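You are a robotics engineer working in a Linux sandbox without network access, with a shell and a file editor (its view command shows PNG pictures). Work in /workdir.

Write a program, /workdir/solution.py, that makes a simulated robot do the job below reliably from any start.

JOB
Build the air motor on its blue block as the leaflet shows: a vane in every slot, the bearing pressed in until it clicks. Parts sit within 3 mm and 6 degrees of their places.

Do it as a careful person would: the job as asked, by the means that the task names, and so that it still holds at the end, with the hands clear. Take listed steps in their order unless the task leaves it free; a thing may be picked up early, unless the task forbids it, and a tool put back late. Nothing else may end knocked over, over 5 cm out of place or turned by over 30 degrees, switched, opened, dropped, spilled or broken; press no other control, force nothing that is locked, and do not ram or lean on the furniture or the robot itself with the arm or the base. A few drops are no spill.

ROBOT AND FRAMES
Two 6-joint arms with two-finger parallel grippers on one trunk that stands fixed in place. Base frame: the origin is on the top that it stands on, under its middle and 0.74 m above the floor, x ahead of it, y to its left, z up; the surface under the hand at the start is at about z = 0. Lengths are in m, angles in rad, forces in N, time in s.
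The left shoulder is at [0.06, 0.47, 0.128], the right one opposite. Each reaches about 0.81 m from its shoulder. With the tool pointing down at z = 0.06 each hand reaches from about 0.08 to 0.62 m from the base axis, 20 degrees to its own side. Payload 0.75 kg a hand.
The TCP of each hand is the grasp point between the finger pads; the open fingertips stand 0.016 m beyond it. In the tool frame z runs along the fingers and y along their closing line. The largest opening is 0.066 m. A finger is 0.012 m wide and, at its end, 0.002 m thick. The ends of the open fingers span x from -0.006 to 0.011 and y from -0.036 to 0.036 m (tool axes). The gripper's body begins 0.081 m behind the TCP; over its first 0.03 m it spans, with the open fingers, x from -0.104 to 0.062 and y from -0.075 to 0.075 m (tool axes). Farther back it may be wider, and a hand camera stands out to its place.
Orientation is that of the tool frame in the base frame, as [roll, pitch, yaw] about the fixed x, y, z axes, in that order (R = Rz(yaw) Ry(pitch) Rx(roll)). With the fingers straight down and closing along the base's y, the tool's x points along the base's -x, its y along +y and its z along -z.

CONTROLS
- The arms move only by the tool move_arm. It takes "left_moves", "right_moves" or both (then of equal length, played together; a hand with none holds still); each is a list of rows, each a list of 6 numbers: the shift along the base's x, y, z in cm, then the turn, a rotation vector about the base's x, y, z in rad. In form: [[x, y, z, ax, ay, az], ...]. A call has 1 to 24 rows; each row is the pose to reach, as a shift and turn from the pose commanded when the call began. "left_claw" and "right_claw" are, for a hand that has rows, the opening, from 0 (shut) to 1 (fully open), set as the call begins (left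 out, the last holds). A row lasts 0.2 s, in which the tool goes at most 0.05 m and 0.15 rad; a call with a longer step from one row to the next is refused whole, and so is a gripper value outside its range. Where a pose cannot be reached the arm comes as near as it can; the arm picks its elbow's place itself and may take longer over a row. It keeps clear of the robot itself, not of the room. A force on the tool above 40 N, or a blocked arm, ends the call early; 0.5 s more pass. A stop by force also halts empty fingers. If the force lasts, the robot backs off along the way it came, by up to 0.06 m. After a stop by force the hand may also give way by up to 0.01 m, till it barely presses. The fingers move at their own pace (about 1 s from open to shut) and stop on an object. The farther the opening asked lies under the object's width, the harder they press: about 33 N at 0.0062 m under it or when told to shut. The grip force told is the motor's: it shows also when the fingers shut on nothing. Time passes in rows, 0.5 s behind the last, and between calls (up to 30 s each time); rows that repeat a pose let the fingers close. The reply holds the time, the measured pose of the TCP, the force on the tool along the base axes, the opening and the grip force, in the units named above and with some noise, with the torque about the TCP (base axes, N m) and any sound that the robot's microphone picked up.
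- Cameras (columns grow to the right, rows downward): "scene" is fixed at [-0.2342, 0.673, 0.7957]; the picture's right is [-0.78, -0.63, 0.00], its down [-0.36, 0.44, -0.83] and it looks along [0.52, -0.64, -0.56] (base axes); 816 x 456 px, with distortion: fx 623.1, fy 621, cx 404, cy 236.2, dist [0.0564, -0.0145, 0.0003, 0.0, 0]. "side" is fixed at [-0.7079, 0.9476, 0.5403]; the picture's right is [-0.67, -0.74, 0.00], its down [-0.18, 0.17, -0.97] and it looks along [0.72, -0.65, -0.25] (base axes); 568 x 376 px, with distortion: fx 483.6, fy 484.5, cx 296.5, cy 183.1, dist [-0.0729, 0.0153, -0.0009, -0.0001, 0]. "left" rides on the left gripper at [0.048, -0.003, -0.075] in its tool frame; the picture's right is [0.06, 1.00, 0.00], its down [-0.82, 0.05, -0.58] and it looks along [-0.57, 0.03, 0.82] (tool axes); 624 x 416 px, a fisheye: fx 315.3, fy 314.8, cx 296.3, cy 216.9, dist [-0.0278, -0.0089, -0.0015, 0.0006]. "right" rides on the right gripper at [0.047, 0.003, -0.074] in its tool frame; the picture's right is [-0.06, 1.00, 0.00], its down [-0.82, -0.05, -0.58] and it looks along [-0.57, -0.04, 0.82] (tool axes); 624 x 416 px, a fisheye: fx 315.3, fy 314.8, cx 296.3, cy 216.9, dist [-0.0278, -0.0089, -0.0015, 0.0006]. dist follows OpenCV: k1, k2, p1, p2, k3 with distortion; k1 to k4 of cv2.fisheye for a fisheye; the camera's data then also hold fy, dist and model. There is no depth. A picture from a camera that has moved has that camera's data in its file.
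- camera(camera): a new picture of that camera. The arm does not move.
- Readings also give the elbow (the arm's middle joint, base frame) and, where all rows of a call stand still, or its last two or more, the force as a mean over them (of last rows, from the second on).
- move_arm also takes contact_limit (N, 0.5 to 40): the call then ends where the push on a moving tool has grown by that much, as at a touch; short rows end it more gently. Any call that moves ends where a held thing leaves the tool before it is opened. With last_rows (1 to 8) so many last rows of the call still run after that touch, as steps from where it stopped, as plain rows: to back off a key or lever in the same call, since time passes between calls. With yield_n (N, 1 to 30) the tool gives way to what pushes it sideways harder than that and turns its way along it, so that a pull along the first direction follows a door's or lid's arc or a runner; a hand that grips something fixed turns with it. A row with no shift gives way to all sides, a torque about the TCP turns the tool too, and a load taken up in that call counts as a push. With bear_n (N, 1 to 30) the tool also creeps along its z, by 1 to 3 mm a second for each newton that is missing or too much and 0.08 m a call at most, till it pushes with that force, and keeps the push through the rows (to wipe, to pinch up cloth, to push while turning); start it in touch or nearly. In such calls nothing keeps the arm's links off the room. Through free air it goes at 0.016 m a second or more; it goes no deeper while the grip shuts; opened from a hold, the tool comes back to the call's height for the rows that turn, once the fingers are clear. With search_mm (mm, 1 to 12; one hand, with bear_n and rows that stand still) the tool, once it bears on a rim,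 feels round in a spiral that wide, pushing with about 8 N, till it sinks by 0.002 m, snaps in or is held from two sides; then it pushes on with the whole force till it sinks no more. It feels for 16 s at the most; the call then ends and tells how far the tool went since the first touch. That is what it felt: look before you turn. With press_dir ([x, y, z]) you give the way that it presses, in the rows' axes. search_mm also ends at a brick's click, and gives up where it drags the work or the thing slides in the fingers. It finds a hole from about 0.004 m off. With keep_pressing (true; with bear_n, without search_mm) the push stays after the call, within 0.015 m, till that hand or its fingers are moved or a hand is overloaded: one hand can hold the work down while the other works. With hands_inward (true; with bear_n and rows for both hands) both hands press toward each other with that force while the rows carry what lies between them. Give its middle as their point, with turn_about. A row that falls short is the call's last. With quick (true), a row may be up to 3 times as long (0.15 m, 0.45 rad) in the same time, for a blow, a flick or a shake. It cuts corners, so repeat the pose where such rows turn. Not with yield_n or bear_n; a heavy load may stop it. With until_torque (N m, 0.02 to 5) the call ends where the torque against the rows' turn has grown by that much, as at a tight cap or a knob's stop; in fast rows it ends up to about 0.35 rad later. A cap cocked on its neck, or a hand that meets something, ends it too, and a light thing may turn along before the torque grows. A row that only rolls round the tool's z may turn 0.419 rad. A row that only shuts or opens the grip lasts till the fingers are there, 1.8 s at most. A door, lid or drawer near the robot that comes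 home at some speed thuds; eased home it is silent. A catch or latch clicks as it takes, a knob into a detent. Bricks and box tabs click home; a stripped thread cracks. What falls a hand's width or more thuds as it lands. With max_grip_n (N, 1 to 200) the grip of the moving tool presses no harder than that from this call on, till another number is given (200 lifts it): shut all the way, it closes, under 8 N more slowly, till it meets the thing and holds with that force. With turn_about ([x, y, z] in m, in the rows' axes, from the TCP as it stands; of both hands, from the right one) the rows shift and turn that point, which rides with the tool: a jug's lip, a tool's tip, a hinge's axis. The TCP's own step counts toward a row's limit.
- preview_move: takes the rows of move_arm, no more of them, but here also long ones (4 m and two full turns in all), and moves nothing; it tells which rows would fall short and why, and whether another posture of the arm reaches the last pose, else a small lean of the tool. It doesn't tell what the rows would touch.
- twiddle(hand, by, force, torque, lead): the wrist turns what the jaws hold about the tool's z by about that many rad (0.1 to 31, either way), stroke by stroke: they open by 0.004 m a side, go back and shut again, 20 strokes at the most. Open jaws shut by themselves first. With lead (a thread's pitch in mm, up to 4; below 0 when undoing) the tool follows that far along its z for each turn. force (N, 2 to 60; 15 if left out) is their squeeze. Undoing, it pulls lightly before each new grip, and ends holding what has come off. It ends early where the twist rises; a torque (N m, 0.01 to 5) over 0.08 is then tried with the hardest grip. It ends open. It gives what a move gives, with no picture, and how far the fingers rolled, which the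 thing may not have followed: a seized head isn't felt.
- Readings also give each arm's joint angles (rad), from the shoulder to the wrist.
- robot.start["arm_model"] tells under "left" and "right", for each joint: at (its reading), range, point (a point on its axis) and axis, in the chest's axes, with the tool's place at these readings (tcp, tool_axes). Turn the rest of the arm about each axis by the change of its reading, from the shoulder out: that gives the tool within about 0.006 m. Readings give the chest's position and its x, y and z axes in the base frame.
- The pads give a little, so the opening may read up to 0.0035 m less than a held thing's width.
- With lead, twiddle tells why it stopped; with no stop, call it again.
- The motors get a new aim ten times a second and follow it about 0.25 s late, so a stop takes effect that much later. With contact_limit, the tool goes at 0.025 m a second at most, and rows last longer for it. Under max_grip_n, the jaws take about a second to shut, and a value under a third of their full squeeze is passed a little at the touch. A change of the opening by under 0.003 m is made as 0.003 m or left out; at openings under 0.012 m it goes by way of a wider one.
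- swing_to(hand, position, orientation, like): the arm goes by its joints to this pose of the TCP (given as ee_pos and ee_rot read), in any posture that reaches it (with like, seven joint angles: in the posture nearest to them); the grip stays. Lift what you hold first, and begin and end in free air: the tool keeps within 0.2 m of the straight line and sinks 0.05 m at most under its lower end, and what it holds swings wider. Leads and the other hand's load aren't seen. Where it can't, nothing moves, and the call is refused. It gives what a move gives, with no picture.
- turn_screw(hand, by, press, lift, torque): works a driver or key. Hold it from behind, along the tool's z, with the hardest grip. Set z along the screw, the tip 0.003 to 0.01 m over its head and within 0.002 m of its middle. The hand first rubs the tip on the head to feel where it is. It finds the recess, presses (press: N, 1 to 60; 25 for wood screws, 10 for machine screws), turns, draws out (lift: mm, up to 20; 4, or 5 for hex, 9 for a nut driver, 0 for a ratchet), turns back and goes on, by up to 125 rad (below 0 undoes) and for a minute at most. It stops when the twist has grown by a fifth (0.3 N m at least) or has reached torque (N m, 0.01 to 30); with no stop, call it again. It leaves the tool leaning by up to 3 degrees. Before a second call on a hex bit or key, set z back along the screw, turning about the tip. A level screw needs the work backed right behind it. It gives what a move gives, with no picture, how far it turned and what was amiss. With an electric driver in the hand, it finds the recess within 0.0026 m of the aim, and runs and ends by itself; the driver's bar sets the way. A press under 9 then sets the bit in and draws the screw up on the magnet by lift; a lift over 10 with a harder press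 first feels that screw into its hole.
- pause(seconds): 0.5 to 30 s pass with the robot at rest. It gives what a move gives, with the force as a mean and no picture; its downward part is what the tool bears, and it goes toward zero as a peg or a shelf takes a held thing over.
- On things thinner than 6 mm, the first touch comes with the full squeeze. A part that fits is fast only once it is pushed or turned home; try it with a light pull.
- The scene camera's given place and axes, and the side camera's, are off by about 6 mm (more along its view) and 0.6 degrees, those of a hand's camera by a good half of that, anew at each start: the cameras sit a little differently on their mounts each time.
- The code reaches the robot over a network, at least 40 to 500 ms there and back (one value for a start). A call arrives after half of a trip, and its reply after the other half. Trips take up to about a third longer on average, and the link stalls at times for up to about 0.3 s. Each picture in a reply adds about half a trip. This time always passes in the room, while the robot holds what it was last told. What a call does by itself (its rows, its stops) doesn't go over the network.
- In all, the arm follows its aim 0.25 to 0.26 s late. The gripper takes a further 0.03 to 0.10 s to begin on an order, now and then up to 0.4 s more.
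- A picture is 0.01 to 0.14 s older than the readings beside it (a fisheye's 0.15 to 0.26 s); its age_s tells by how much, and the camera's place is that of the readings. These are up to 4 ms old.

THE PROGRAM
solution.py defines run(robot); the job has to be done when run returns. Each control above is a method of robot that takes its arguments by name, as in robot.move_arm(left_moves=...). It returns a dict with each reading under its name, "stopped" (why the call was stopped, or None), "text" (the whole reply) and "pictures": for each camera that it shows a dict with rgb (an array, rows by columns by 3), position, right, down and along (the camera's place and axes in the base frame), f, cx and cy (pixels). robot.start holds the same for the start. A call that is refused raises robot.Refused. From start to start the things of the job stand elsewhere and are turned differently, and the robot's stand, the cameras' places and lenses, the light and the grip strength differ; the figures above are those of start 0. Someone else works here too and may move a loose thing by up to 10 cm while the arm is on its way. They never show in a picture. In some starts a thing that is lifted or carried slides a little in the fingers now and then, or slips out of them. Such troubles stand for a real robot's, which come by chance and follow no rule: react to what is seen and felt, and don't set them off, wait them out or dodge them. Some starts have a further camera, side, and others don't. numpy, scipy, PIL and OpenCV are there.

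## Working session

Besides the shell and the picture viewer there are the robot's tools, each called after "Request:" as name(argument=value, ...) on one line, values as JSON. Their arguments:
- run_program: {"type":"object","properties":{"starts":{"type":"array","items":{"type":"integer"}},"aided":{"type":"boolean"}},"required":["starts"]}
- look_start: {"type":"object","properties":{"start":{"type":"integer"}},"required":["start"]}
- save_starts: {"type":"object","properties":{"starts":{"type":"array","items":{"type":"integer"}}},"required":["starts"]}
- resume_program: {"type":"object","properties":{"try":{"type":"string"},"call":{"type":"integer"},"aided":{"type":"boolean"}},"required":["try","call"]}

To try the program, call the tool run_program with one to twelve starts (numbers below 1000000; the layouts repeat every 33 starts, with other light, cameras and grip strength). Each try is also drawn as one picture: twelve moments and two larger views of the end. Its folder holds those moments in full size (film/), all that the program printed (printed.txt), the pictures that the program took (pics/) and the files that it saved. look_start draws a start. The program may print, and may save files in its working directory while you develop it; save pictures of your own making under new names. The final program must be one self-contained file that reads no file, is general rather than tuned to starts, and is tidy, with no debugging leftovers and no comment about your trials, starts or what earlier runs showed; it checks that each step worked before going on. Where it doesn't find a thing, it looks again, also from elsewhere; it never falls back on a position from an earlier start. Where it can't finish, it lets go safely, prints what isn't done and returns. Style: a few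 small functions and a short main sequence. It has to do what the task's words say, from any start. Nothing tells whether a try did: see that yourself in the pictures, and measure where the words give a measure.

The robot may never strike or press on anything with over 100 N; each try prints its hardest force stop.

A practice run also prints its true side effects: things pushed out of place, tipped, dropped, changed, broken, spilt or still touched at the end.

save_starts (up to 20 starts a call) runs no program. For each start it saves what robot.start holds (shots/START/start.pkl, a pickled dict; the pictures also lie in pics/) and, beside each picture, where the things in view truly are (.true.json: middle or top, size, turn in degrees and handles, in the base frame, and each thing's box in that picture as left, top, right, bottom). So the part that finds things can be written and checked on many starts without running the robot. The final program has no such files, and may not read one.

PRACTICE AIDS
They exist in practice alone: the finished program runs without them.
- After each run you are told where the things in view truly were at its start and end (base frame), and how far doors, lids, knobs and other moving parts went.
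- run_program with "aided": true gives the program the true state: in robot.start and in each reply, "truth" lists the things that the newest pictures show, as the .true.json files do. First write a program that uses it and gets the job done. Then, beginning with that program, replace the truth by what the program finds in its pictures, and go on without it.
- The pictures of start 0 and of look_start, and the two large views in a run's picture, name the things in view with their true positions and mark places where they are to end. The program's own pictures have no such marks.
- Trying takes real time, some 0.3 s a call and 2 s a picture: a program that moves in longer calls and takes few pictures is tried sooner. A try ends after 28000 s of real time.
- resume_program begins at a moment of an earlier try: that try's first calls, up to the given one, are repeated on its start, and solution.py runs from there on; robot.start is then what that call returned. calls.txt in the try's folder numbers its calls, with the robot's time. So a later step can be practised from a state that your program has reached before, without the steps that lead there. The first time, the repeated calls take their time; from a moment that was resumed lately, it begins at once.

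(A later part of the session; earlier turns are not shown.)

```bash
cd /workdir; ls; wc -l src/*.py dev_*.py
```

```text
base.py
build.sh
cal.pkl
core.py
dbg.py
dev_hooks.py
dev_run1.py
dev_run2.py
dev_run3.py
lay.py
lg.sh
lib.py
mont.py
old
ov.py
pics
plot.py
raw.py
runs
shots
solution.py
src
start0
sub.py
t10.py
t11.py
v
   99 src/a_geometry.py
  122 src/b_pictures.py
  213 src/c_outlines.py
  214 src/d_arm.py
  130 src/e_finding.py
  242 src/f_steps.py
   59 dev_hooks.py
   11 dev_run1.py
   13 dev_run2.py
   16 dev_run3.py
 1119 total
```

```bash
cd /workdir; cat src/a_geometry.py src/b_pictures.py src/c_outlines.py
```

```text
"""Builds the air motor on its blue block: cylinder and pin, rotor, six vanes, front plate, bearing."""
import cv2
import numpy as np
from scipy.linalg import block_diag
from scipy.spatial.transform import Rotation

MM = 1e-3
TURN = 2 * np.pi


class Trouble(Exception):
    """A step could not be finished."""


# ---------------------------------------------------------------- poses

def pose(shift=(0, 0, 0), turn=(0, 0, 0)):
    """Homogeneous matrix from a shift and a rotation vector."""
    T = np.eye(4)
    T[:3, :3] = cv2.Rodrigues(np.array(turn, float))[0]
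    T[:3, 3] = shift
    return T


def flat(x, y, yaw, z=0.0):
    return pose((x, y, z), (0, 0, yaw))


def up(height):
    return pose((0, 0, height))


def spin(yaw):
    return pose(turn=(0, 0, yaw))


def inverse(T):
    U = np.eye(4)
    U[:3, :3] = T[:3, :3].T
    U[:3, 3] = -T[:3, 3] @ T[:3, :3]
    return U


def apply(T, points):
    return np.asarray(points, float) @ T[:3, :3].T + T[:3, 3]


def turn_of(T):
    return Rotation.from_matrix(T[:3, :3]).as_rotvec()


def yaw_of(T):
    return np.arctan2(T[1, 0] - T[0, 1], T[0, 0] + T[1, 1])


def tilt_of(T):
    return np.arccos(np.clip(T[2, 2], -1, 1))


def bearing_of(vector):
    return np.arctan2(vector[1], vector[0])


def wrap(angle, period=TURN):
    return (angle + period / 2) % period - period / 2


def pointing_down(yaw, lean=0.0):
    """Tool orientation whose camera looks towards yaw; the fingers lean that way by lean."""
    return spin(yaw) @ pose(turn=(0, np.pi - lean, 0))


# ---------------------------------------------------------------- arm geometry

UPPER_ARM, FOREARM, HAND = np.array([0.06, 0, 0.3]), 0.3, 0.2
LOWEST = np.array([-3.0, -1.75, 0.25, -2.9, 0.2, -2.95])
HIGHEST = np.array([3.0, 1.19, 3.0, 2.9, 2.14, 2.95])


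def tool_at(shoulder, q):
    """TCP pose for the six joint angles."""
    upper = pose(shoulder, (0, 0, q[0])) @ pose(turn=(0, q[1], 0))
    wrist = upper @ pose(UPPER_ARM, (0, q[2], 0)) @ pose((0, 0, FOREARM), (0, 0, q[3])) @ pose(turn=(0, q[4], 0))
    return wrist @ pose((0, 0, HAND), (0, 0, q[5]))


def joints_for(shoulder, T):
    """Joint angles (elbow up) for a TCP pose; NaN where it is out of reach."""
    w = T[:3, 3] - HAND * T[:3, 2] - shoulder
    d, upper = np.linalg.norm(w), np.linalg.norm(UPPER_ARM)
    if not 0.02 < d < upper + FOREARM:
        return np.full(6, np.nan)
    waist, slope = bearing_of(w), np.arctan2(np.hypot(w[0], w[1]), w[2])
    lift = slope - np.arccos((upper ** 2 + d * d - FOREARM ** 2) / (2 * upper * d)) - np.arctan2(*UPPER_ARM[::2])
    fore = slope + np.arccos((FOREARM ** 2 + d * d - upper ** 2) / (2 * FOREARM * d))
    M = (spin(waist) @ pose(turn=(0, fore, 0))).T @ T
    return np.array([waist, lift, fore - lift, bearing_of(M[:, 2]), tilt_of(M), np.arctan2(M[2, 1], -M[2, 0])])


# ---------------------------------------------------------------- pictures

class Picture:
    def __init__(self, data):
        self.rgb = np.asarray(data['rgb']).astype(np.float32)
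        self.eye = pose(data['position'])
        self.eye[:3, :3] = Rotation.from_matrix(np.array([data[k] for k in ('right', 'down', 'along')]).T).as_matrix()
        self.focal = np.array([data['f'], data.get('fy', data['f'])])
        self.middle = np.array([data['cx'], data['cy']])
        self.dist = np.append(data.get('dist', []), np.zeros(5))
        self.fisheye = data.get('model') == 'fisheye'
        self.mask = np.zeros(self.rgb.shape[:2], np.float32)
        self.mask[3:-3, 3:-3] = 1
        if self.fisheye:
            v, u = np.indices(self.mask.shape)
            self.mask[np.hypot(u - self.middle[0], v - self.middle[1]) > self.focal[0]] = 0

    def pixels(self, X):
        """Pixels of points given in the camera's frame."""
        k = self.dist
        if self.fisheye:
            r = np.hypot(X[..., 0], X[..., 1]) + 1e-12
            t = np.minimum(np.arctan2(r, X[..., 2]), 1.4)
            gain = t * np.polyval([k[3], k[2], k[1], k[0], 1], t * t) / r
            return X[..., :2] * gain[..., None] * self.focal + self.middle
        xy = np.clip(X[..., :2] / np.maximum(X[..., 2:], 1e-3), -1.2, 1.2)
        gain = np.polyval([k[4], k[1], k[0], 1], np.sum(xy * xy, -1))
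        return xy * gain[..., None] * self.focal + self.middle

    def sample(self, image, uv):
        uv = uv.astype(np.float32)
        return cv2.remap(image, uv[..., 0], uv[..., 1], cv2.INTER_LINEAR, borderMode=cv2.BORDER_CONSTANT)

    def cover(self, X):
        """Masks the picture from a finger's outline down to the lower edge."""
        uv = self.pixels(X)
        polygon = np.vstack([uv, [uv[-1, 0], 999], [uv[0, 0], 999]]).round().astype(np.int32)
        cv2.fillPoly(self.mask, [polygon], 0)
        cv2.polylines(self.mask, [polygon], False, 0, 5)

    def edges(self, outline, reach):
        """The strongest fitting edge within reach pixels across each point of an outline in the camera's frame."""
        uv = self.pixels(outline[:, :3])
        along = self.pixels(outline[:, :3] + 1e-4 * outline[:, 3:6]) - uv
        along /= np.linalg.norm(along, axis=-1, keepdims=True) + 1e-12
        normal = along[:, ::-1] * [-1, 1]
        steps = np.arange(-reach - 2.5, reach + 2.51, 0.5)
        grid = uv[:, None] + steps[:, None] * normal[:, None]
        profile = sum(self.sample(self.rgb, grid + k * along[:, None]) for k in (-1, 0, 1)) / 3
        kernel = np.arange(-2, 2.1, 0.5)
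        kernel = -kernel * np.exp(-kernel ** 2)
        fall = np.lib.stride_tricks.sliding_window_view(profile, 9, axis=1) @ (2 * kernel / np.abs(kernel).sum())
        free = self.sample(self.mask, grid[:, 4:-4]) > 0.99
        strength, steps = contrast(fall, outline[:, None, 6:]), steps[4:-4]
        a, b, c = strength[:, :-2], strength[:, 1:-1], strength[:, 2:]
        peaks = np.sqrt(np.maximum(b - 3, 0)) * (b >= a) * (b > c) * free[:, 1:-1]
        best = np.arange(len(uv)), np.argmax(peaks * np.exp(-0.5 * (steps[1:-1] / reach) ** 2), 1)
        a, b, c = a[best], b[best], c[best]
        offset = steps[best[1] + 1] + 0.25 * np.clip((a - c) / np.minimum(a - 2 * b + c, -1e-6), -1, 1)
        return uv + offset[:, None] * normal, normal, free[:, len(steps) // 2], peaks[best] > 0


def contrast(fall, colours):
    """How far a colour falls: along the given weights, or in any way where these are zero."""
    grey = fall.mean(-1)
    anyway = np.sqrt(grey ** 2 + 2 * np.sum((fall - grey[..., None]) ** 2, -1))
    return np.where(np.any(colours != 0, -1), np.sum(fall * colours, -1), anyway)


def hidden(points, eye, drum):
    """Which points an upright drum (radius, low, high in mm) hides from the eye."""
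    radius, low, high = (np.array(drum) + [-0.4, 0.4, -0.4]) * MM
    ray = eye - points
    first, last = np.clip(np.sort((np.array([[low], [high]]) - points[:, 2]) / (ray[:, 2] + 1e-12), 0), 0, 1)
    nearest = np.clip(-np.sum(points[:, :2] * ray[:, :2], 1) / (np.sum(ray[:, :2] ** 2, 1) + 1e-12), first, last)
    return (first < last) & (np.linalg.norm(points[:, :2] + nearest[:, None] * ray[:, :2], axis=1) < radius)


def visible_outlines(things, frames):
    """Each thing's outline in its own frame, without what the things hide of it."""
    outlines = []
    for thing, frame in zip(things, frames):
        outline = thing.outline(inverse(frame)[:3, 3] / MM)
        for other, back in zip(things, map(inverse, frames)):
            if other is not thing:
                outline = outline[apply(back @ frame, outline[:, :3])[:, 2] > other.deck * MM]
            for drum in other.drums:
                outline = outline[~hidden(apply(back @ frame, outline[:, :3]), back[:3, 3], drum)]
        outlines.append(outline)
    return outlines


def adjust(picture, things, frames, cov, reaches):
    """Fits x, with prior covariance cov, so that the things' outlines at frames(x) lie on the picture's edges.

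    Each outline may also look a little thicker or thinner than it is.
    Returns x, its covariance, and for each thing how many outline points are in view and how many fit.
    """
    n, count = len(cov), len(things)
    root, z = np.linalg.cholesky(cov) @ np.eye(n, n + count), np.zeros(n + count)
    for reach in reaches:
        outlines = visible_outlines(things, frames(root @ z))
        owner = np.repeat(np.arange(count), [len(outline) for outline in outlines])
        found, normal, seen, ok = picture.edges(np.vstack(list(map(placed, frames(root @ z), outlines))), reach)

        def misses(y):
            points = np.vstack([apply(T, outline[:, :3]) for T, outline in zip(frames(root @ y), outlines)])
            return np.sum((picture.pixels(points) - found) * normal, 1) + 0.25 * y[n + owner]

        before = misses(z)
        J = np.stack([(misses(z + d) - before) / 1e-3 for d in 1e-3 * np.eye(len(z))], 1)
        step = np.zeros(len(z))
        for scale in reach / np.array([2, 3, 4, 4]):
            weight = (seen & ok) / (1 + ((before + J @ step) / scale) ** 2) ** 2 / scale ** 2
            H = (J.T * weight) @ J + np.eye(len(z))
            step = -np.linalg.solve(H, (J.T * weight) @ before + z)
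        z = z + step
    fits = seen & ok & (np.abs(misses(z)) < 1)
    counts = [(int(seen[owner == k].sum()), int(fits[owner == k].sum())) for k in range(count)]
    return root @ z, root @ np.linalg.inv(H) @ root.T, counts


# ---------------------------------------------------------------- outlines (sizes in mm)

ANY, BRIGHT = np.zeros(3), np.ones(3) / 3
BLUE, RED, BRASS, BROWN = np.array([[-1, 0, 1], [1, -0.5, -0.5], [0.8, 0, -1], [1, -1.4, 0]])
STEEL = np.array([0, 0, 1.0])


def curve(points, tangents, colour):
    """Outline rows: point, tangent, and the colour that falls from the tangent's left to its right."""
    return np.hstack([points * MM, np.broadcast_to(tangents, points.shape), np.broadcast_to(colour, points.shape)])


def arc(middle, radius, colour, n, start=0.0, end=TURN):
    a = start + (end - start) * (np.arange(n) + 0.5) / n
    out = np.stack([np.cos(a), np.sin(a), 0 * a], 1)
    return curve(np.array(middle) + radius * out, np.cross([0, 0, 1], out), colour)


def line(a, b, colour, n):
    a, b = np.array(a, float), np.array(b, float)
    return curve(a + (b - a) * (np.arange(n)[:, None] + 0.5) / n, (b - a) / np.linalg.norm(b - a), colour)


def oblong(x, y, z, colour, spacing):
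    corners = np.array([(x, -y, z), (x, y, z), (-x, y, z), (-x, -y, z), (x, -y, z)])
    return np.vstack([line(a, b, colour, max(1, int(np.linalg.norm(b - a) / spacing)))
                      for a, b in zip(corners, corners[1:])])


def flanks(eye, radius, low, high, colour, n, foot=0):
    """The two lines where an eye sees the side of an upright round bar end, and foot points of its lower rim."""
    half = np.arccos(min(radius / (np.hypot(eye[0], eye[1]) + 1e-9), 1))
    ends = bearing_of(eye) + np.array([-half, half])
    (x0, x1), (y0, y1) = radius * np.cos(ends), radius * np.sin(ends)
    rows = np.vstack([line((x1, y1, low), (x1, y1, high), colour, n), line((x0, y0, high), (x0, y0, low), colour, n),
                      arc((0, 0, low), radius, colour, foot, *ends)])
    return rows if half > 0.3 else rows[:0]


def box_rim(eye, half, colour, spacing):
    """The rim of a box that stands on the origin, as an eye sees it."""
    half, middle = np.array(half), np.array([0, 0, half[2]])
    faces = np.vstack([np.eye(3), -np.eye(3)])
    facing = faces @ (eye - middle) > np.tile(half, 2)
    rows = []
    for front in faces[facing]:
        for back in faces[~facing]:
            along, centre = np.cross(front, back) * half, middle + (front + back) * half
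            if along.any():
                rows.append(line(centre - along, centre + along, colour, int(2 * np.abs(along).max() / spacing) + 1))
    return np.vstack(rows)


def placed(T, outline):
    return np.hstack([apply(T, outline[:, :3]), outline[:, 3:6] @ T[:3, :3].T, outline[:, 6:]])


def block_outline(eye):
    return np.vstack([oblong(60, 55, 34, BLUE, 5), arc((0, 0, 31.55), 28.66, [1, 0, 0], 50),
                      arc((0, 0, 31.55), 6.3, -BRIGHT, 16), arc((0, 24.7, 31.55), 2.17, -BRIGHT, 10)])


def cylinder_outline(eye):
    return np.vstack([arc((0, 0, 45), 29, ANY, 50), arc((0, -2.95, 45), 23.5, ANY, 40),
                      arc((0, 24.7, 45), 2.22, -BRIGHT, 12), flanks(eye, 29, 0, 45, ANY, 8, 16)])


def rotor_face(rim):
    sector = np.vstack([line((8.7, 2.2, 56), (18.4, 2.2, 56), BRIGHT, 4), line((18.4, -2.2, 56), (8.7, -2.2, 56), BRIGHT, 4),
                        arc((0, 0, 56), 19.35, rim, 5, 0.2, TURN / 6 - 0.2)])
    return np.vstack([placed(spin(k * TURN / 6), sector) for k in range(6)])


def rotor_outline(eye):
    return np.vstack([rotor_face(ANY), arc((0, 0, 83), 4.9, ANY, 14), flanks(eye, 6, 59, 80, ANY, 6),
                      flanks(eye, 19.6, 12.3, 55, ANY, 6, 20)])


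def plate_outline(eye):
    return np.vstack([arc((0, 0, 12), 28.75, STEEL, 50), arc((0, 0, 12), 14.9, -BRIGHT, 30),
                      arc((0, 24.75, 12), 2.45, -BRIGHT, 12)])


def bearing_outline(eye):
    return np.vstack([arc((0, 0, 8), 11.5, RED, 36), arc((0, 0, 8), 8.23, -RED, 26), arc((0, 0, 8), 6.42, ANY, 16)])


def pin_outline(eye):
    ends = [arc((0, 0, z), 1.6, BRASS, 4, a - 1, a + 1) for z, a in ((0.2, bearing_of(eye)), (68, bearing_of(-eye)))]
    return np.vstack([flanks(eye, 2, 1, 67, BRASS, 24)] + ends)


def vane_outline(eye):
    return box_rim(eye, (5.5, 1.5, 22), BROWN, 1.6)


def pin_stand_outline(eye):
    return np.vstack([oblong(65, 32, 19, -BLUE, 5), arc((-30, 0, 19), 6.4, -BRIGHT, 16)])


def vane_holder_outline(eye):
    return oblong(112, 23, 18, -BLUE, 5)


def finger_edges(opening, sign):
    """Corners along one finger's silhouette in the hand camera, in the tool frame."""
    corners = np.array([(-31.9, 8.5, -69.4), (-16.64, 4.21, -27.05), (-1.36, -0.08, 15.27), (8.56, 0.33, 16.43),
                        (14.77, 15.39, -15.99), (21, 30.5, -48.4)])
    return (corners + [0, opening / MM / 2, 0]) * [1, sign, 1]


def fingers_outline(opening):
    return np.vstack([line(*finger_edges(opening, sign)[k:k + 2], sign * BRIGHT, n)
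                      for sign in (1, -1) for k, n in ((1, 16), (2, 6), (3, 16))])


def leaflet_outline(eye):
    return np.vstack([line((-210, -96 + 153 * k, 262 * k), (210, -96 + 153 * k, 262 * k), ANY, 22) for k in np.linspace(0, 1, 16)])


# ---------------------------------------------------------------- the things

TIPS = pose((0.0036, 0, 0.012))
LYING = np.array([1, 1, 0.1, 1, 1, 20]) * MM
SLIDING = np.array([1.5, 0.15, 1.5, 8, 30, 10]) * MM
STANDING = np.array([0.4, 0.4, 0.3, 30, 30, 0]) * MM


class Thing:
    """Something seen by its outline. Its pose counts from its parent: the table (None), a hand or another thing.

    drums are its solid round parts (radius, low, high), and deck hides what sticks in it below that height.
    pattern holds the level edges to search for, at the given turns and step. mark is a dark spot that tells how
    it is turned, among the multiples of the mark's last number. size is a part's width between the fingers,
    its height, the height at which it is held and the opening to take it with.
    """

    def __init__(self, name, outline, drums=(), deck=-np.inf, pattern=(), turns=(0,), step=0.002, mark=None, size=(0, 0, 0, 0)):
        self.name, self.outline, self.drums, self.deck = name, outline, drums, deck
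        self.pattern, self.turns, self.step, self.mark = pattern, turns, step, mark
        self.width, self.height, self.hold, self.opening = np.array(size) * MM
        self.put(None, None, np.zeros(6))

    def put(self, parent, at, spread):
        self.parent, self.at, self.cov = parent, at, np.diag(np.square(spread) + 1e-12)
        self.seen = self.fitting = 0
        return self

    def doubt(self, share):
        self.cov = self.cov + np.diag(np.square(share * (SLIDING if self.held else LYING)))

    def shifted(self, x):
        """Held things slide and turn about the fingertips, others about their own origin."""
        change = pose(x[:3], x[3:])
        return TIPS @ change @ inverse(TIPS) @ self.at if self.held else self.at @ change

    @property
    def held(self):
        return isinstance(self.parent, Arm)

    @property
    def pose(self):
        return self.at if self.parent is None else self.parent.pose @ self.at

    @property
    def points(self):
        rims = [arc((0, 0, z), radius, ANY, 16) for radius, low, high in self.drums for z in (high, (low + high) / 2)]
        return apply(self.pose, np.vstack([self.outline(np.array([200, 100, 300])), *rims])[:, :3])

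    @property
    def found(self):
        return self.fitting >= max(0.45 * self.seen - 4, 20 if self.parent is None else 6 * self.held)


class Bench:
    """The two arms and what is known of the things on the table."""

    def __init__(self, robot):
        self.robot, self.arms = robot, [Arm(robot, side, self) for side in ('right', 'left')]
        self.leaflet = Thing('leaflet', leaflet_outline, turns=np.arange(-2, -1.15, 0.02), step=0.005, pattern=[
            line((-210, -96, 2), (210, -96, 2), STEEL, 30), line((210, 57, 262), (-210, 57, 262), STEEL, 30)])
        self.block = Thing('block', block_outline, deck=33, turns=np.arange(0, np.pi, 0.06), step=0.003,
                           pattern=[oblong(60, 55, 34, BLUE, 8), arc((0, 0, 32), 29, -BLUE, 30)],
                           mark=(0, 24.7, 31.5, np.pi / 2))
        self.holder = Thing('vane holder', vane_holder_outline, deck=19, turns=np.arange(0, np.pi, 0.04), step=0.003,
                            pattern=[oblong(112, 23, 18, -BLUE, 7)])
        self.stand = Thing('pin stand', pin_stand_outline, deck=20, turns=np.arange(0, np.pi, 0.06), step=0.003,
                           pattern=[oblong(65, 32, 19, -BLUE, 7)], mark=(-30, 0, 19, np.pi))
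        self.cylinder = Thing('cylinder', cylinder_outline, [(29, 0, 45)], turns=np.arange(8) * TURN / 8, pattern=[
            arc((0, 0, 45), 29, -BRIGHT, 30), arc((0, 0, 0), 29, -BRIGHT, 30), arc((0, 0, 45), 29, BLUE, 24),
            arc((0, -3, 45), 23.5, -BLUE, 24)], mark=(0, 24.7, 45, 0.01), size=(58, 45, 30, 66))
        self.plate = Thing('front plate', plate_outline, [(28.7, 0, 12)], step=0.0015, pattern=[
            arc((0, 0, 12), 29, BLUE, 40), arc((0, 0, 12), 29, BRIGHT, 30), arc((0, 0, 6), 6.5, -BRIGHT, 12)],
            mark=(0, 24.7, 12, 0.01), size=(57.5, 12, 6.5, 66))
        self.rotor = Thing('rotor', rotor_outline, [(19.3, 12, 56), (6, 0, 82)], turns=np.arange(8) * TURN / 48, step=0.0015,
                           pattern=[rotor_face(STEEL), arc((0, 0, 56), 19.5, BLUE, 24)], size=(12, 83, 70, 34))
        self.bearing = Thing('bearing', bearing_outline, [(13.8, 0, 8)], step=0.0012, size=(28, 8, 6, 46),
                             pattern=[arc((0, 0, 8), 11.8, RED, 30), arc((0, 0, 8), 7.8, -RED, 20)])
        self.loose = [self.block, self.holder, self.stand, self.cylinder, self.plate, self.rotor, self.bearing]
        self.pin = Thing('pin', pin_outline, [(2, 0, 68)], size=(4, 68, 30, 24))
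        self.pin.put(self.stand, pose((0.038, 0, 0.005)), STANDING * 1.5)
        self.vanes = [Thing('vane', vane_outline, size=(3, 44, 36, 20)).put(
            self.holder, flat(0.036 * (k - 2.5), 0, np.pi / 2, 0.006), STANDING + 2 * LYING * [0.2, 0.2, 0, 0, 0, 1]) for k in range(6)]
        self.stack = [self.block]

    def obstacles(self, *but):
        """Points on the camera pole and on all known things that are not in a hand."""
        pole = [arc((0, 0, z), 46 if z < 60 else 22, ANY, 12)[:, :3] for z in range(20, 700, 20)]
        things = [thing for thing in [self.leaflet, *self.loose, self.pin, *self.vanes]
                  if thing not in but and not thing.held and (thing.parent or thing).at is not None]
        return np.vstack(pole + [thing.points for thing in things])
```

```bash
cd /workdir; cat src/d_arm.py src/e_finding.py
```

```text
# ---------------------------------------------------------------- the arms

WIDE, NEAR, FINE = (30, 20, 12, 8, 4, 2.5, 2.5), (10, 6, 4, 2.5, 2.5), (5, 3, 2.5)
OPEN = 0.066
FRICTION = np.array([3, 15, 10, 3, 5, 5]) * 1e-3
GENTLY = np.array([0.3, 0.7, 0.7, 0.3, 0.7, 0.3])


def hand_boxes(opening):
    """Boxes round the gripper's body, the wrist and the fingers, in the tool frame."""
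    boxes = [[(-109, -80, -150), (67, 80, -76)], [(-40, -40, -240), (40, 40, -150)], [(30, -25, -76), (67, 25, -62)]]
    for low, high in ((0, 6), (6, 12), (12, 20), (20, 43), (43, 92)):
        inner, outer = opening / MM / 2, opening / MM / 2 + 2 + min(0.45 * high, 33)
        boxes += [[(-1.4 - 0.36 * high, y0, 16 - high), (8.6 + 0.19 * high, y1, 16 - low)]
                  for y0, y1 in ((inner, outer), (-outer, -inner))]
    return np.array(boxes) * MM


class Arm:
    """One arm with its camera. It learns how the true hand differs from the readings and from the commands."""

    def __init__(self, robot, side, bench):
        self.robot, self.side, self.bench, self.reply = robot, side, bench, robot.start
        self.shoulder = np.add(robot.start['chest position'], robot.start['arm_model'][side]['point'][1])
        self.command = self.reading
        self.mount = inverse(self.reading) @ Picture(robot.start['pictures'][side]).eye
        self.errors, self.slack = np.zeros(14), np.zeros(6)
        self.lag, self.way = np.array([0, -2, 14, 0, 0, 0]) * 1e-3, np.zeros(6)
        self.aim, self.usual_lag, self.parked = self.joints, self.lag, False

    @property
    def reading(self):
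        T = pose(self.reply[self.side + '_ee_pos'])
        T[:3, :3] = Rotation.from_euler('xyz', self.reply[self.side + '_ee_rot']).as_matrix()
        return T

    @property
    def joints(self):
        return joints_for(self.shoulder, self.reading)

    @property
    def opening(self):
        return self.reply[self.side + '_gripper_width']

    @property
    def push(self):
        return self.reply[self.side + '_ft_force'][2]

    @property
    def pose(self):
        return self.hand_at(self.joints + self.slack, self.errors)

    def hand_at(self, q, errors):
        """True hand pose for joint readings; errors are six joint offsets, two sags and the camera's seat."""
        sag = [0, errors[6] * np.sin(q[1] + 0.2), errors[7] * np.sin(q[1] + q[2]), 0, 0, 0]
        return tool_at(self.shoulder, q + errors[:6] + sag)

    def readings_for(self, T):
        q = joints_for(self.shoulder, T)
        return q - self.errors[:6] - [0, self.errors[6] * np.sin(q[1] + 0.2), self.errors[7] * np.sin(q[1] + q[2]), 0, 0, 0]

    def eye_at(self, hand, errors):
        return hand @ self.mount @ pose(errors[8:11], errors[11:14])

    # seeing

    def picture(self, fingers_hidden=True):
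        picture = Picture(self.robot.camera(camera=self.side)['pictures'][self.side])
        picture.eye = self.eye_at(self.pose, self.errors)
        for sign in (1, -1) if fingers_hidden else ():
            corners = finger_edges(self.opening, sign) + np.outer([2, 2, 1, 0, 0, 0], [0, sign, 0])
            rim = np.vstack([line(a, b, ANY, 8) for a, b in zip(corners, corners[1:])])[:, :3]
            picture.cover(apply(inverse(picture.eye) @ self.pose, rim))
        return picture

    def frames(self, things, errors, slack, shifts):
        """The things in the camera's frame, for a guess at all that is unknown."""
        world = {self: self.hand_at(self.joints + slack, errors)}
        for thing, shift in zip(things, np.reshape(shifts, (-1, 6))):
            base = np.eye(4) if thing.parent is None else world[thing.parent] if thing.parent in world else thing.parent.pose
            world[thing] = base @ thing.shifted(shift)
        camera = inverse(self.eye_at(world[self], errors))
        return [camera @ world[thing] for thing in things]

    def fit(self, picture, things, reaches):
        cov = block_diag(np.eye(6) * 0.002 ** 2, *[thing.cov for thing in things])
        x, cov, counts = adjust(picture, things, lambda x: self.frames(things, self.errors, self.slack + x[:6], x[6:]), cov, reaches)
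        for thing, count in zip(things, counts):
            thing.seen, thing.fitting = count
        return x, cov

    def look(self, picture, things, reaches=FINE):
        """Measures the things (parents first) and the hand's own slack in one picture, if all of them fit."""
        x, cov = self.fit(picture, things, reaches)
        if not all(thing.found for thing in things):
            return False
        self.slack = self.slack + x[:6]
        for k, thing in enumerate(things):
            own = slice(6 + 6 * k, 12 + 6 * k)
            thing.at, thing.cov = thing.shifted(x[own]), cov[own, own]
        return True

    # moving

    def send(self, poses, **options):
        """Plays poses as rows; where the robot had its own say, the command is taken up again from the readings."""
        rows = [[*(100 * (T[:3, 3] - self.command[:3, 3])), *turn_of(T @ inverse(self.command))] for T in poses]
        self.reply = self.robot.move_arm(**{self.side + '_moves': np.array(rows).tolist()}, **options)
        self.command = poses[-1]
        if self.reply['stopped'] or 'bear_n' in options:
            self.aim = self.joints
            self.command = tool_at(self.shoulder, self.aim + self.way * FRICTION - self.lag)
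        return not self.reply['stopped']

    def follow(self, waypoints, **options):
        """Goes through joint readings; each joint is commanded ahead by as much as its friction holds it back."""
        if np.isnan(waypoints).any():
            raise Trouble('a place is out of reach')
        poses, q, rest = [], joints_for(self.shoulder, self.command), self.aim
        for self.aim in waypoints:
            turning = np.abs(self.aim - rest) > 0.002
            self.way, rest = np.where(turning, np.sign(self.aim - rest), self.way), np.where(turning, self.aim, rest)
            goal = np.clip(self.aim + self.way * FRICTION - self.lag, LOWEST, HIGHEST)
            n = 1 + int(max(np.abs(goal - q) @ [0.75, 0.75, 0.5, 0.2, 0.2, 0] / 0.045, np.abs(goal - q).sum() / 0.14))
            poses += [tool_at(self.shoulder, q + (goal - q) * k / n) for k in range(1, n + 1)]
            q = goal
        return all(self.send(poses[k:k + 24], **options) for k in range(0, len(poses), 24))

    def learn(self, gain=1.0):
        """Takes what the joints have fallen short of their aim as the lag to expect."""
        short = gain * (self.joints + self.slack - self.aim)
        self.aim, self.lag = self.aim + short, self.lag + short

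    def grip(self, opening):
        self.send([self.command] * 2, **{self.side + '_claw': float(np.clip(opening / OPEN, 0, 1))})

    def holds(self, part):
        return max(part.width - 0.003, 0.0009) < self.opening < part.width + 0.002

    def rise(self, height):
        self.learn(GENTLY)
        self.straight(up(height) @ self.pose, 0.006)

    def above(self, q, height):
        """The same posture, raised from the shoulder till the TCP is at least that high."""
        for _ in range(3):
            tcp = self.hand_at(q, self.errors)[:3, 3]
            q = q - [0, max(height - tcp[2], 0) / max(np.linalg.norm(tcp - self.shoulder), 0.2), 0, 0, 0, 0]
        return q

    def way_down(self, T, height):
        """Joint readings that end at T with every joint last turning its usual way, so that friction repeats."""
        way = [self.readings_for(up(height * share) @ T) for share in (1, 1, 1, 0.9, 0.6, 0.3, 0)]
        return np.array(way) - np.outer([0, 1, 0.4, 0, 0, 0, 0], [0.009, 0, 0, 0.01, 0, 0.012])

    def clearance(self, q, obstacles, opening=OPEN):
        """The least distance of the hand and forearm from the obstacles, and of the gripper's body from the table."""
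        hand, boxes = self.hand_at(q, self.errors), hand_boxes(opening)
        points = apply(inverse(hand), obstacles)
        points = points[np.all(np.abs(points + [0.02, 0, 0.1]) < [0.14, 0.13, 0.17], 1), None]
        gaps = np.linalg.norm(np.maximum(np.maximum(boxes[:, 0] - points, points - boxes[:, 1]), 0), axis=2)
        elbow = apply(pose(self.shoulder, (0, 0, q[0])) @ pose(turn=(0, q[1], 0)), UPPER_ARM)
        forearm = apply(hand, [0, 0, -HAND]) - elbow
        along = np.clip((obstacles - elbow) @ forearm / FOREARM ** 2, 0, 1)
        lowest = hand[2, 3] + np.min(boxes[0] * hand[2, :3], axis=0).sum()
        beside = np.linalg.norm(elbow + along[:, None] * forearm - obstacles, axis=1).min() - 0.04
        return min(gaps.min(initial=0.05), lowest, beside)

    def drawn_in(self, q):
        return np.array([q[0], -0.35, 1.95, 0, 1.55, q[5]])

    def route(self, goal):
        """The lowest way to a posture that keeps clear, swung round at full reach or with the hand drawn in."""
        obstacles, routes = self.bench.obstacles(), []
        for height in (0.2, 0.26, 0.33):
            for corners in ([self.aim, goal], [self.aim, self.drawn_in(self.aim), self.drawn_in(goal), goal]):
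                way = [self.above(q, height) for a, b in zip(corners, corners[1:])
                       for q in np.linspace(a, b, 2 + int(np.abs(b - a)[:5].max() / 0.12))]
                room = min(self.clearance(q, obstacles) for q in way)
                if room > 0.035:
                    return way
                routes.append((room, way))
        return max(routes, key=lambda route: route[0])[1]

    def travel(self, T):
        """Goes over everything and comes down to T; the other arm makes way."""
        for other in self.bench.arms:
            if other is not self:
                other.park()
        way = self.way_down(T, 0.025)
        near = np.linalg.norm(self.pose[:2, 3] - T[:2, 3]) < 0.02 and np.abs(way[0] - self.aim)[3:].max() < 0.3
        self.slack, self.lag, self.parked = np.zeros(6), self.usual_lag, False
        if not self.follow([*([] if near else self.route(way[0])), *way]):
            raise Trouble('the arm met something on its way')
        self.learn()
        self.usual_lag = self.lag

    def park(self):
        if not self.parked:
            goal = np.array([0.45 * np.sign(self.shoulder[1]), -0.5, 1.7, 0, 1.9, 0])
            self.parked = self.follow([*self.route(goal), goal])

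    def approach(self, T):
        self.follow(self.way_down(T, 0.018))

    def straight(self, T, step=0.004, **options):
        """Moves in a straight line from where the hand is aimed to T."""
        start = self.hand_at(self.aim, self.errors)
        shift, turn = T[:3, 3] - start[:3, 3], turn_of(inverse(start) @ T)
        n = 1 + int(max(np.linalg.norm(shift) / step, np.linalg.norm(turn) / (8 * step)))
        return self.follow([self.readings_for(pose(shift * s) @ start @ pose(turn=turn * s))
                            for s in np.arange(1, n + 1) / n], **options)


# ---------------------------------------------------------------- finding things

TABLE = np.array([(-0.2, -0.62), (0.68, 0.4)])


def search(picture, thing, area, count=3):
    """The best places (score, pose) for a thing's pattern in an area of the table."""
    pattern, step = np.vstack(thing.pattern), thing.step
    rim = int(np.linalg.norm(pattern[:, :2], axis=1).max() / step) + 2
    xs, ys = [np.arange(low - rim * step, high + rim * step, step) for low, high in np.transpose(area)]
    kinds, kind_of = np.unique(pattern[:, [2, 6, 7, 8]], axis=0, return_inverse=True)
    falls = []
    for z, *colour in kinds:
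        uv = picture.pixels(apply(inverse(picture.eye), np.stack(np.meshgrid(xs, ys, z, indexing='ij'), -1)[:, :, 0]))
        plan = cv2.GaussianBlur(picture.sample(np.log(picture.rgb + 12) @ np.float32(colour), uv), (0, 0), 0.8)
        fall = -np.array(np.gradient(plan)) * cv2.erode(picture.sample(picture.mask, uv), np.ones((5, 5)))
        falls.append(fall / (np.hypot(*fall) + 0.025))
    best = np.full((len(xs) - 2 * rim, len(ys) - 2 * rim), -1.0)
    best_turn = np.zeros(best.shape)
    for turn in thing.turns:
        score = np.zeros(best.shape, np.float32)
        for (x, y, _, tx, ty, *_), kind in zip(placed(spin(turn), pattern).tolist(), kind_of.ravel()):
            i, j = rim + round(x / step), rim + round(y / step)
            fall = falls[kind][:, i:i + best.shape[0], j:j + best.shape[1]]
            score += ty * fall[0] - tx * fall[1]
        best_turn[score > best] = turn
        best = np.maximum(best, score)
    places = []
    for _ in range(count):
        i, j = np.unravel_index(np.argmax(best), best.shape)
        places.append((best[i, j] / len(pattern), flat(xs[i + rim], ys[j + rim], best_turn[i, j])))
        cv2.circle(best, (int(j), int(i)), int(0.03 / step), -1, -1)
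    return places


def turned_by_mark(picture, thing):
    """The thing's pose, turned so that its mark lies on the darkest spot."""
    turns = np.arange(0, TURN - 1e-6, thing.mark[3])
    spot = arc(thing.mark[:3], 1.2, ANY, 8)[:, :3]
    uv = picture.pixels(np.array([apply(inverse(picture.eye) @ thing.pose @ spin(turn), spot) for turn in turns]))
    light = picture.sample(picture.rgb, uv).mean((1, 2)) + 255 * (1 - picture.sample(picture.mask, uv).min(1))
    return thing.at @ spin(turns[np.argmin(light)])


def reachable(arm, T):
    q = arm.readings_for(T)
    return bool(np.all((q > LOWEST + 0.08) & (q < HIGHEST - 0.05)))


def view_of(arm, point, distance, yaw=0.0, lean=0.0):
    """A hand pose that looks at a point from a distance, leaning outwards or standing off as far as it must."""
    outward, obstacles = bearing_of(point - arm.shoulder), arm.bench.obstacles()
    for further in (0, 0.04, 0.09, 0.15):
        for more in np.arange(0, 1.05 - lean, 0.1):
            T = pose(point) @ spin(outward) @ pose(turn=(0, -more, 0)) @ pointing_down(yaw, lean) @ up(-distance - further)
            if reachable(arm, T) and reachable(arm, up(0.025) @ T) and T[2, 3] > 0.12 \
                    and arm.clearance(arm.readings_for(T), obstacles) > 0.035:
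                return T
    raise Trouble('a place cannot be viewed')


def around(thing, reach):
    return thing.pose[:2, 3] + np.array([[-reach], [reach]])


def spot(arm, picture, thing, reach):
    """Seeks a loose thing in a picture, within reach of where it was."""
    before = thing.at
    for _, at in search(picture, thing, around(thing, reach)):
        thing.put(None, at, LYING * [2, 2, 1, 1, 1, 3])
        if arm.look(picture, [thing], NEAR) and thing.mark:
            picture.eye = arm.eye_at(arm.pose, arm.errors)
            arm.look(picture, [thing.put(None, turned_by_mark(picture, thing), LYING)])
        print(' spot', thing.name, round(_, 2), thing.seen, thing.fitting, (thing.at - before)[:2, 3] * 1e3, np.degrees(yaw_of(thing.at)).round(1))
        if thing.found:
            return True
    thing.put(None, before, LYING)
    return False


def locate(arm, thing):
    """Finds a loose thing anew from close by, or from further off if it is not there."""
    for distance, reach, yaw in ((0.1, 0.04, 0), (0.22, 0.13, 0), (0.2, 0.13, 1)):
        arm.travel(view_of(arm, apply(thing.pose, [0, 0, 0.03]), distance, yaw))
        if spot(arm, arm.picture(), thing, reach):
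            return
    raise Trouble(f'the {thing.name} is not where it was')


def calibrate(arm, block):
    """Learns the arm's joint offsets and its camera's seat from several views of the block and of the fingers."""
    fingers = Thing('fingers', lambda eye: fingers_outline(arm.opening)).put(arm, np.eye(4), np.zeros(6))
    cov = np.diag(np.array([20, 4, 15, 30, 30, 60, 2, 8, 3, 3, 6, 6, 6, 6, 20, 20, 0.1, 1, 1, 100]) ** 2 * 1e-6)
    good = 0
    for distance, yaw, lean in ((0.17, 0, 0), (0.13, 0, 0.4), (0.12, 0.8, 0), (0.12, -0.8, 0), (0.1, 0.3, -0.2), (0.1, -0.3, 0.2)):
        arm.travel(view_of(arm, apply(block.pose, [0, 0, 0.034]), distance, yaw, lean))
        picture = arm.picture(False)
        if not good:
            block.at = search(picture, block, around(block, 0.12))[0][1]
        x, after, counts = adjust(
            picture, [block, fingers],
            lambda x: arm.frames([block, fingers], arm.errors + x[:14], x[20:], np.append(x[14:20], np.zeros(6))),
            block_diag(cov, np.eye(6) * 0.0012 ** 2), WIDE)
        print('calibrate', counts, np.round((arm.errors + x[:14]) * 1e3, 1))
        if counts[0][1] > max(60, 0.55 * counts[0][0]):
            arm.errors, block.at, cov, good = arm.errors + x[:14], block.shifted(x[14:20]), after[:20, :20], good + 1
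            picture.eye = arm.eye_at(arm.hand_at(arm.joints + x[20:], arm.errors), arm.errors)
            block.at = turned_by_mark(picture, block)
    return block.put(None, block.at, LYING).at


def agree(arms, places):
    """Turns each arm's zero about its shoulder so that both find the block at the same place."""
    swings = [[*np.cross([0, 0, 1], at[:3, 3] - arm.shoulder)[:2], 0.3] for arm, at in zip(arms, places)]
    apart = [*(places[1] - places[0])[:2, 3], 0.3 * yaw_of(inverse(places[0]) @ places[1]), 0, 0]
    turns = np.linalg.lstsq(np.vstack([np.transpose(swings) * [1, -1], 0.1 * np.eye(2)]), apart, rcond=None)[0]
    for arm, turn in zip(arms, turns):
        arm.errors[0] += turn


def survey(arm):
    """Pictures of the arm's side of the table from high above."""
    pictures, inwards = [], -np.sign(arm.shoulder[1])
    for waist, reach, lean in ((0.1, 0.26, -0.1), (0.3, 0.33, 0.2), (0.9, 0.33, 0.25), (1.3, 0.26, -0.1), (1.55, 0.25, 0.4)):
        T = spin(inwards * waist) @ pose((reach, 0, 0.31)) @ pointing_down(0, lean)
        arm.travel(pose((*arm.shoulder[:2], 0)) @ T)
        pictures.append(arm.picture())
    return pictures
```

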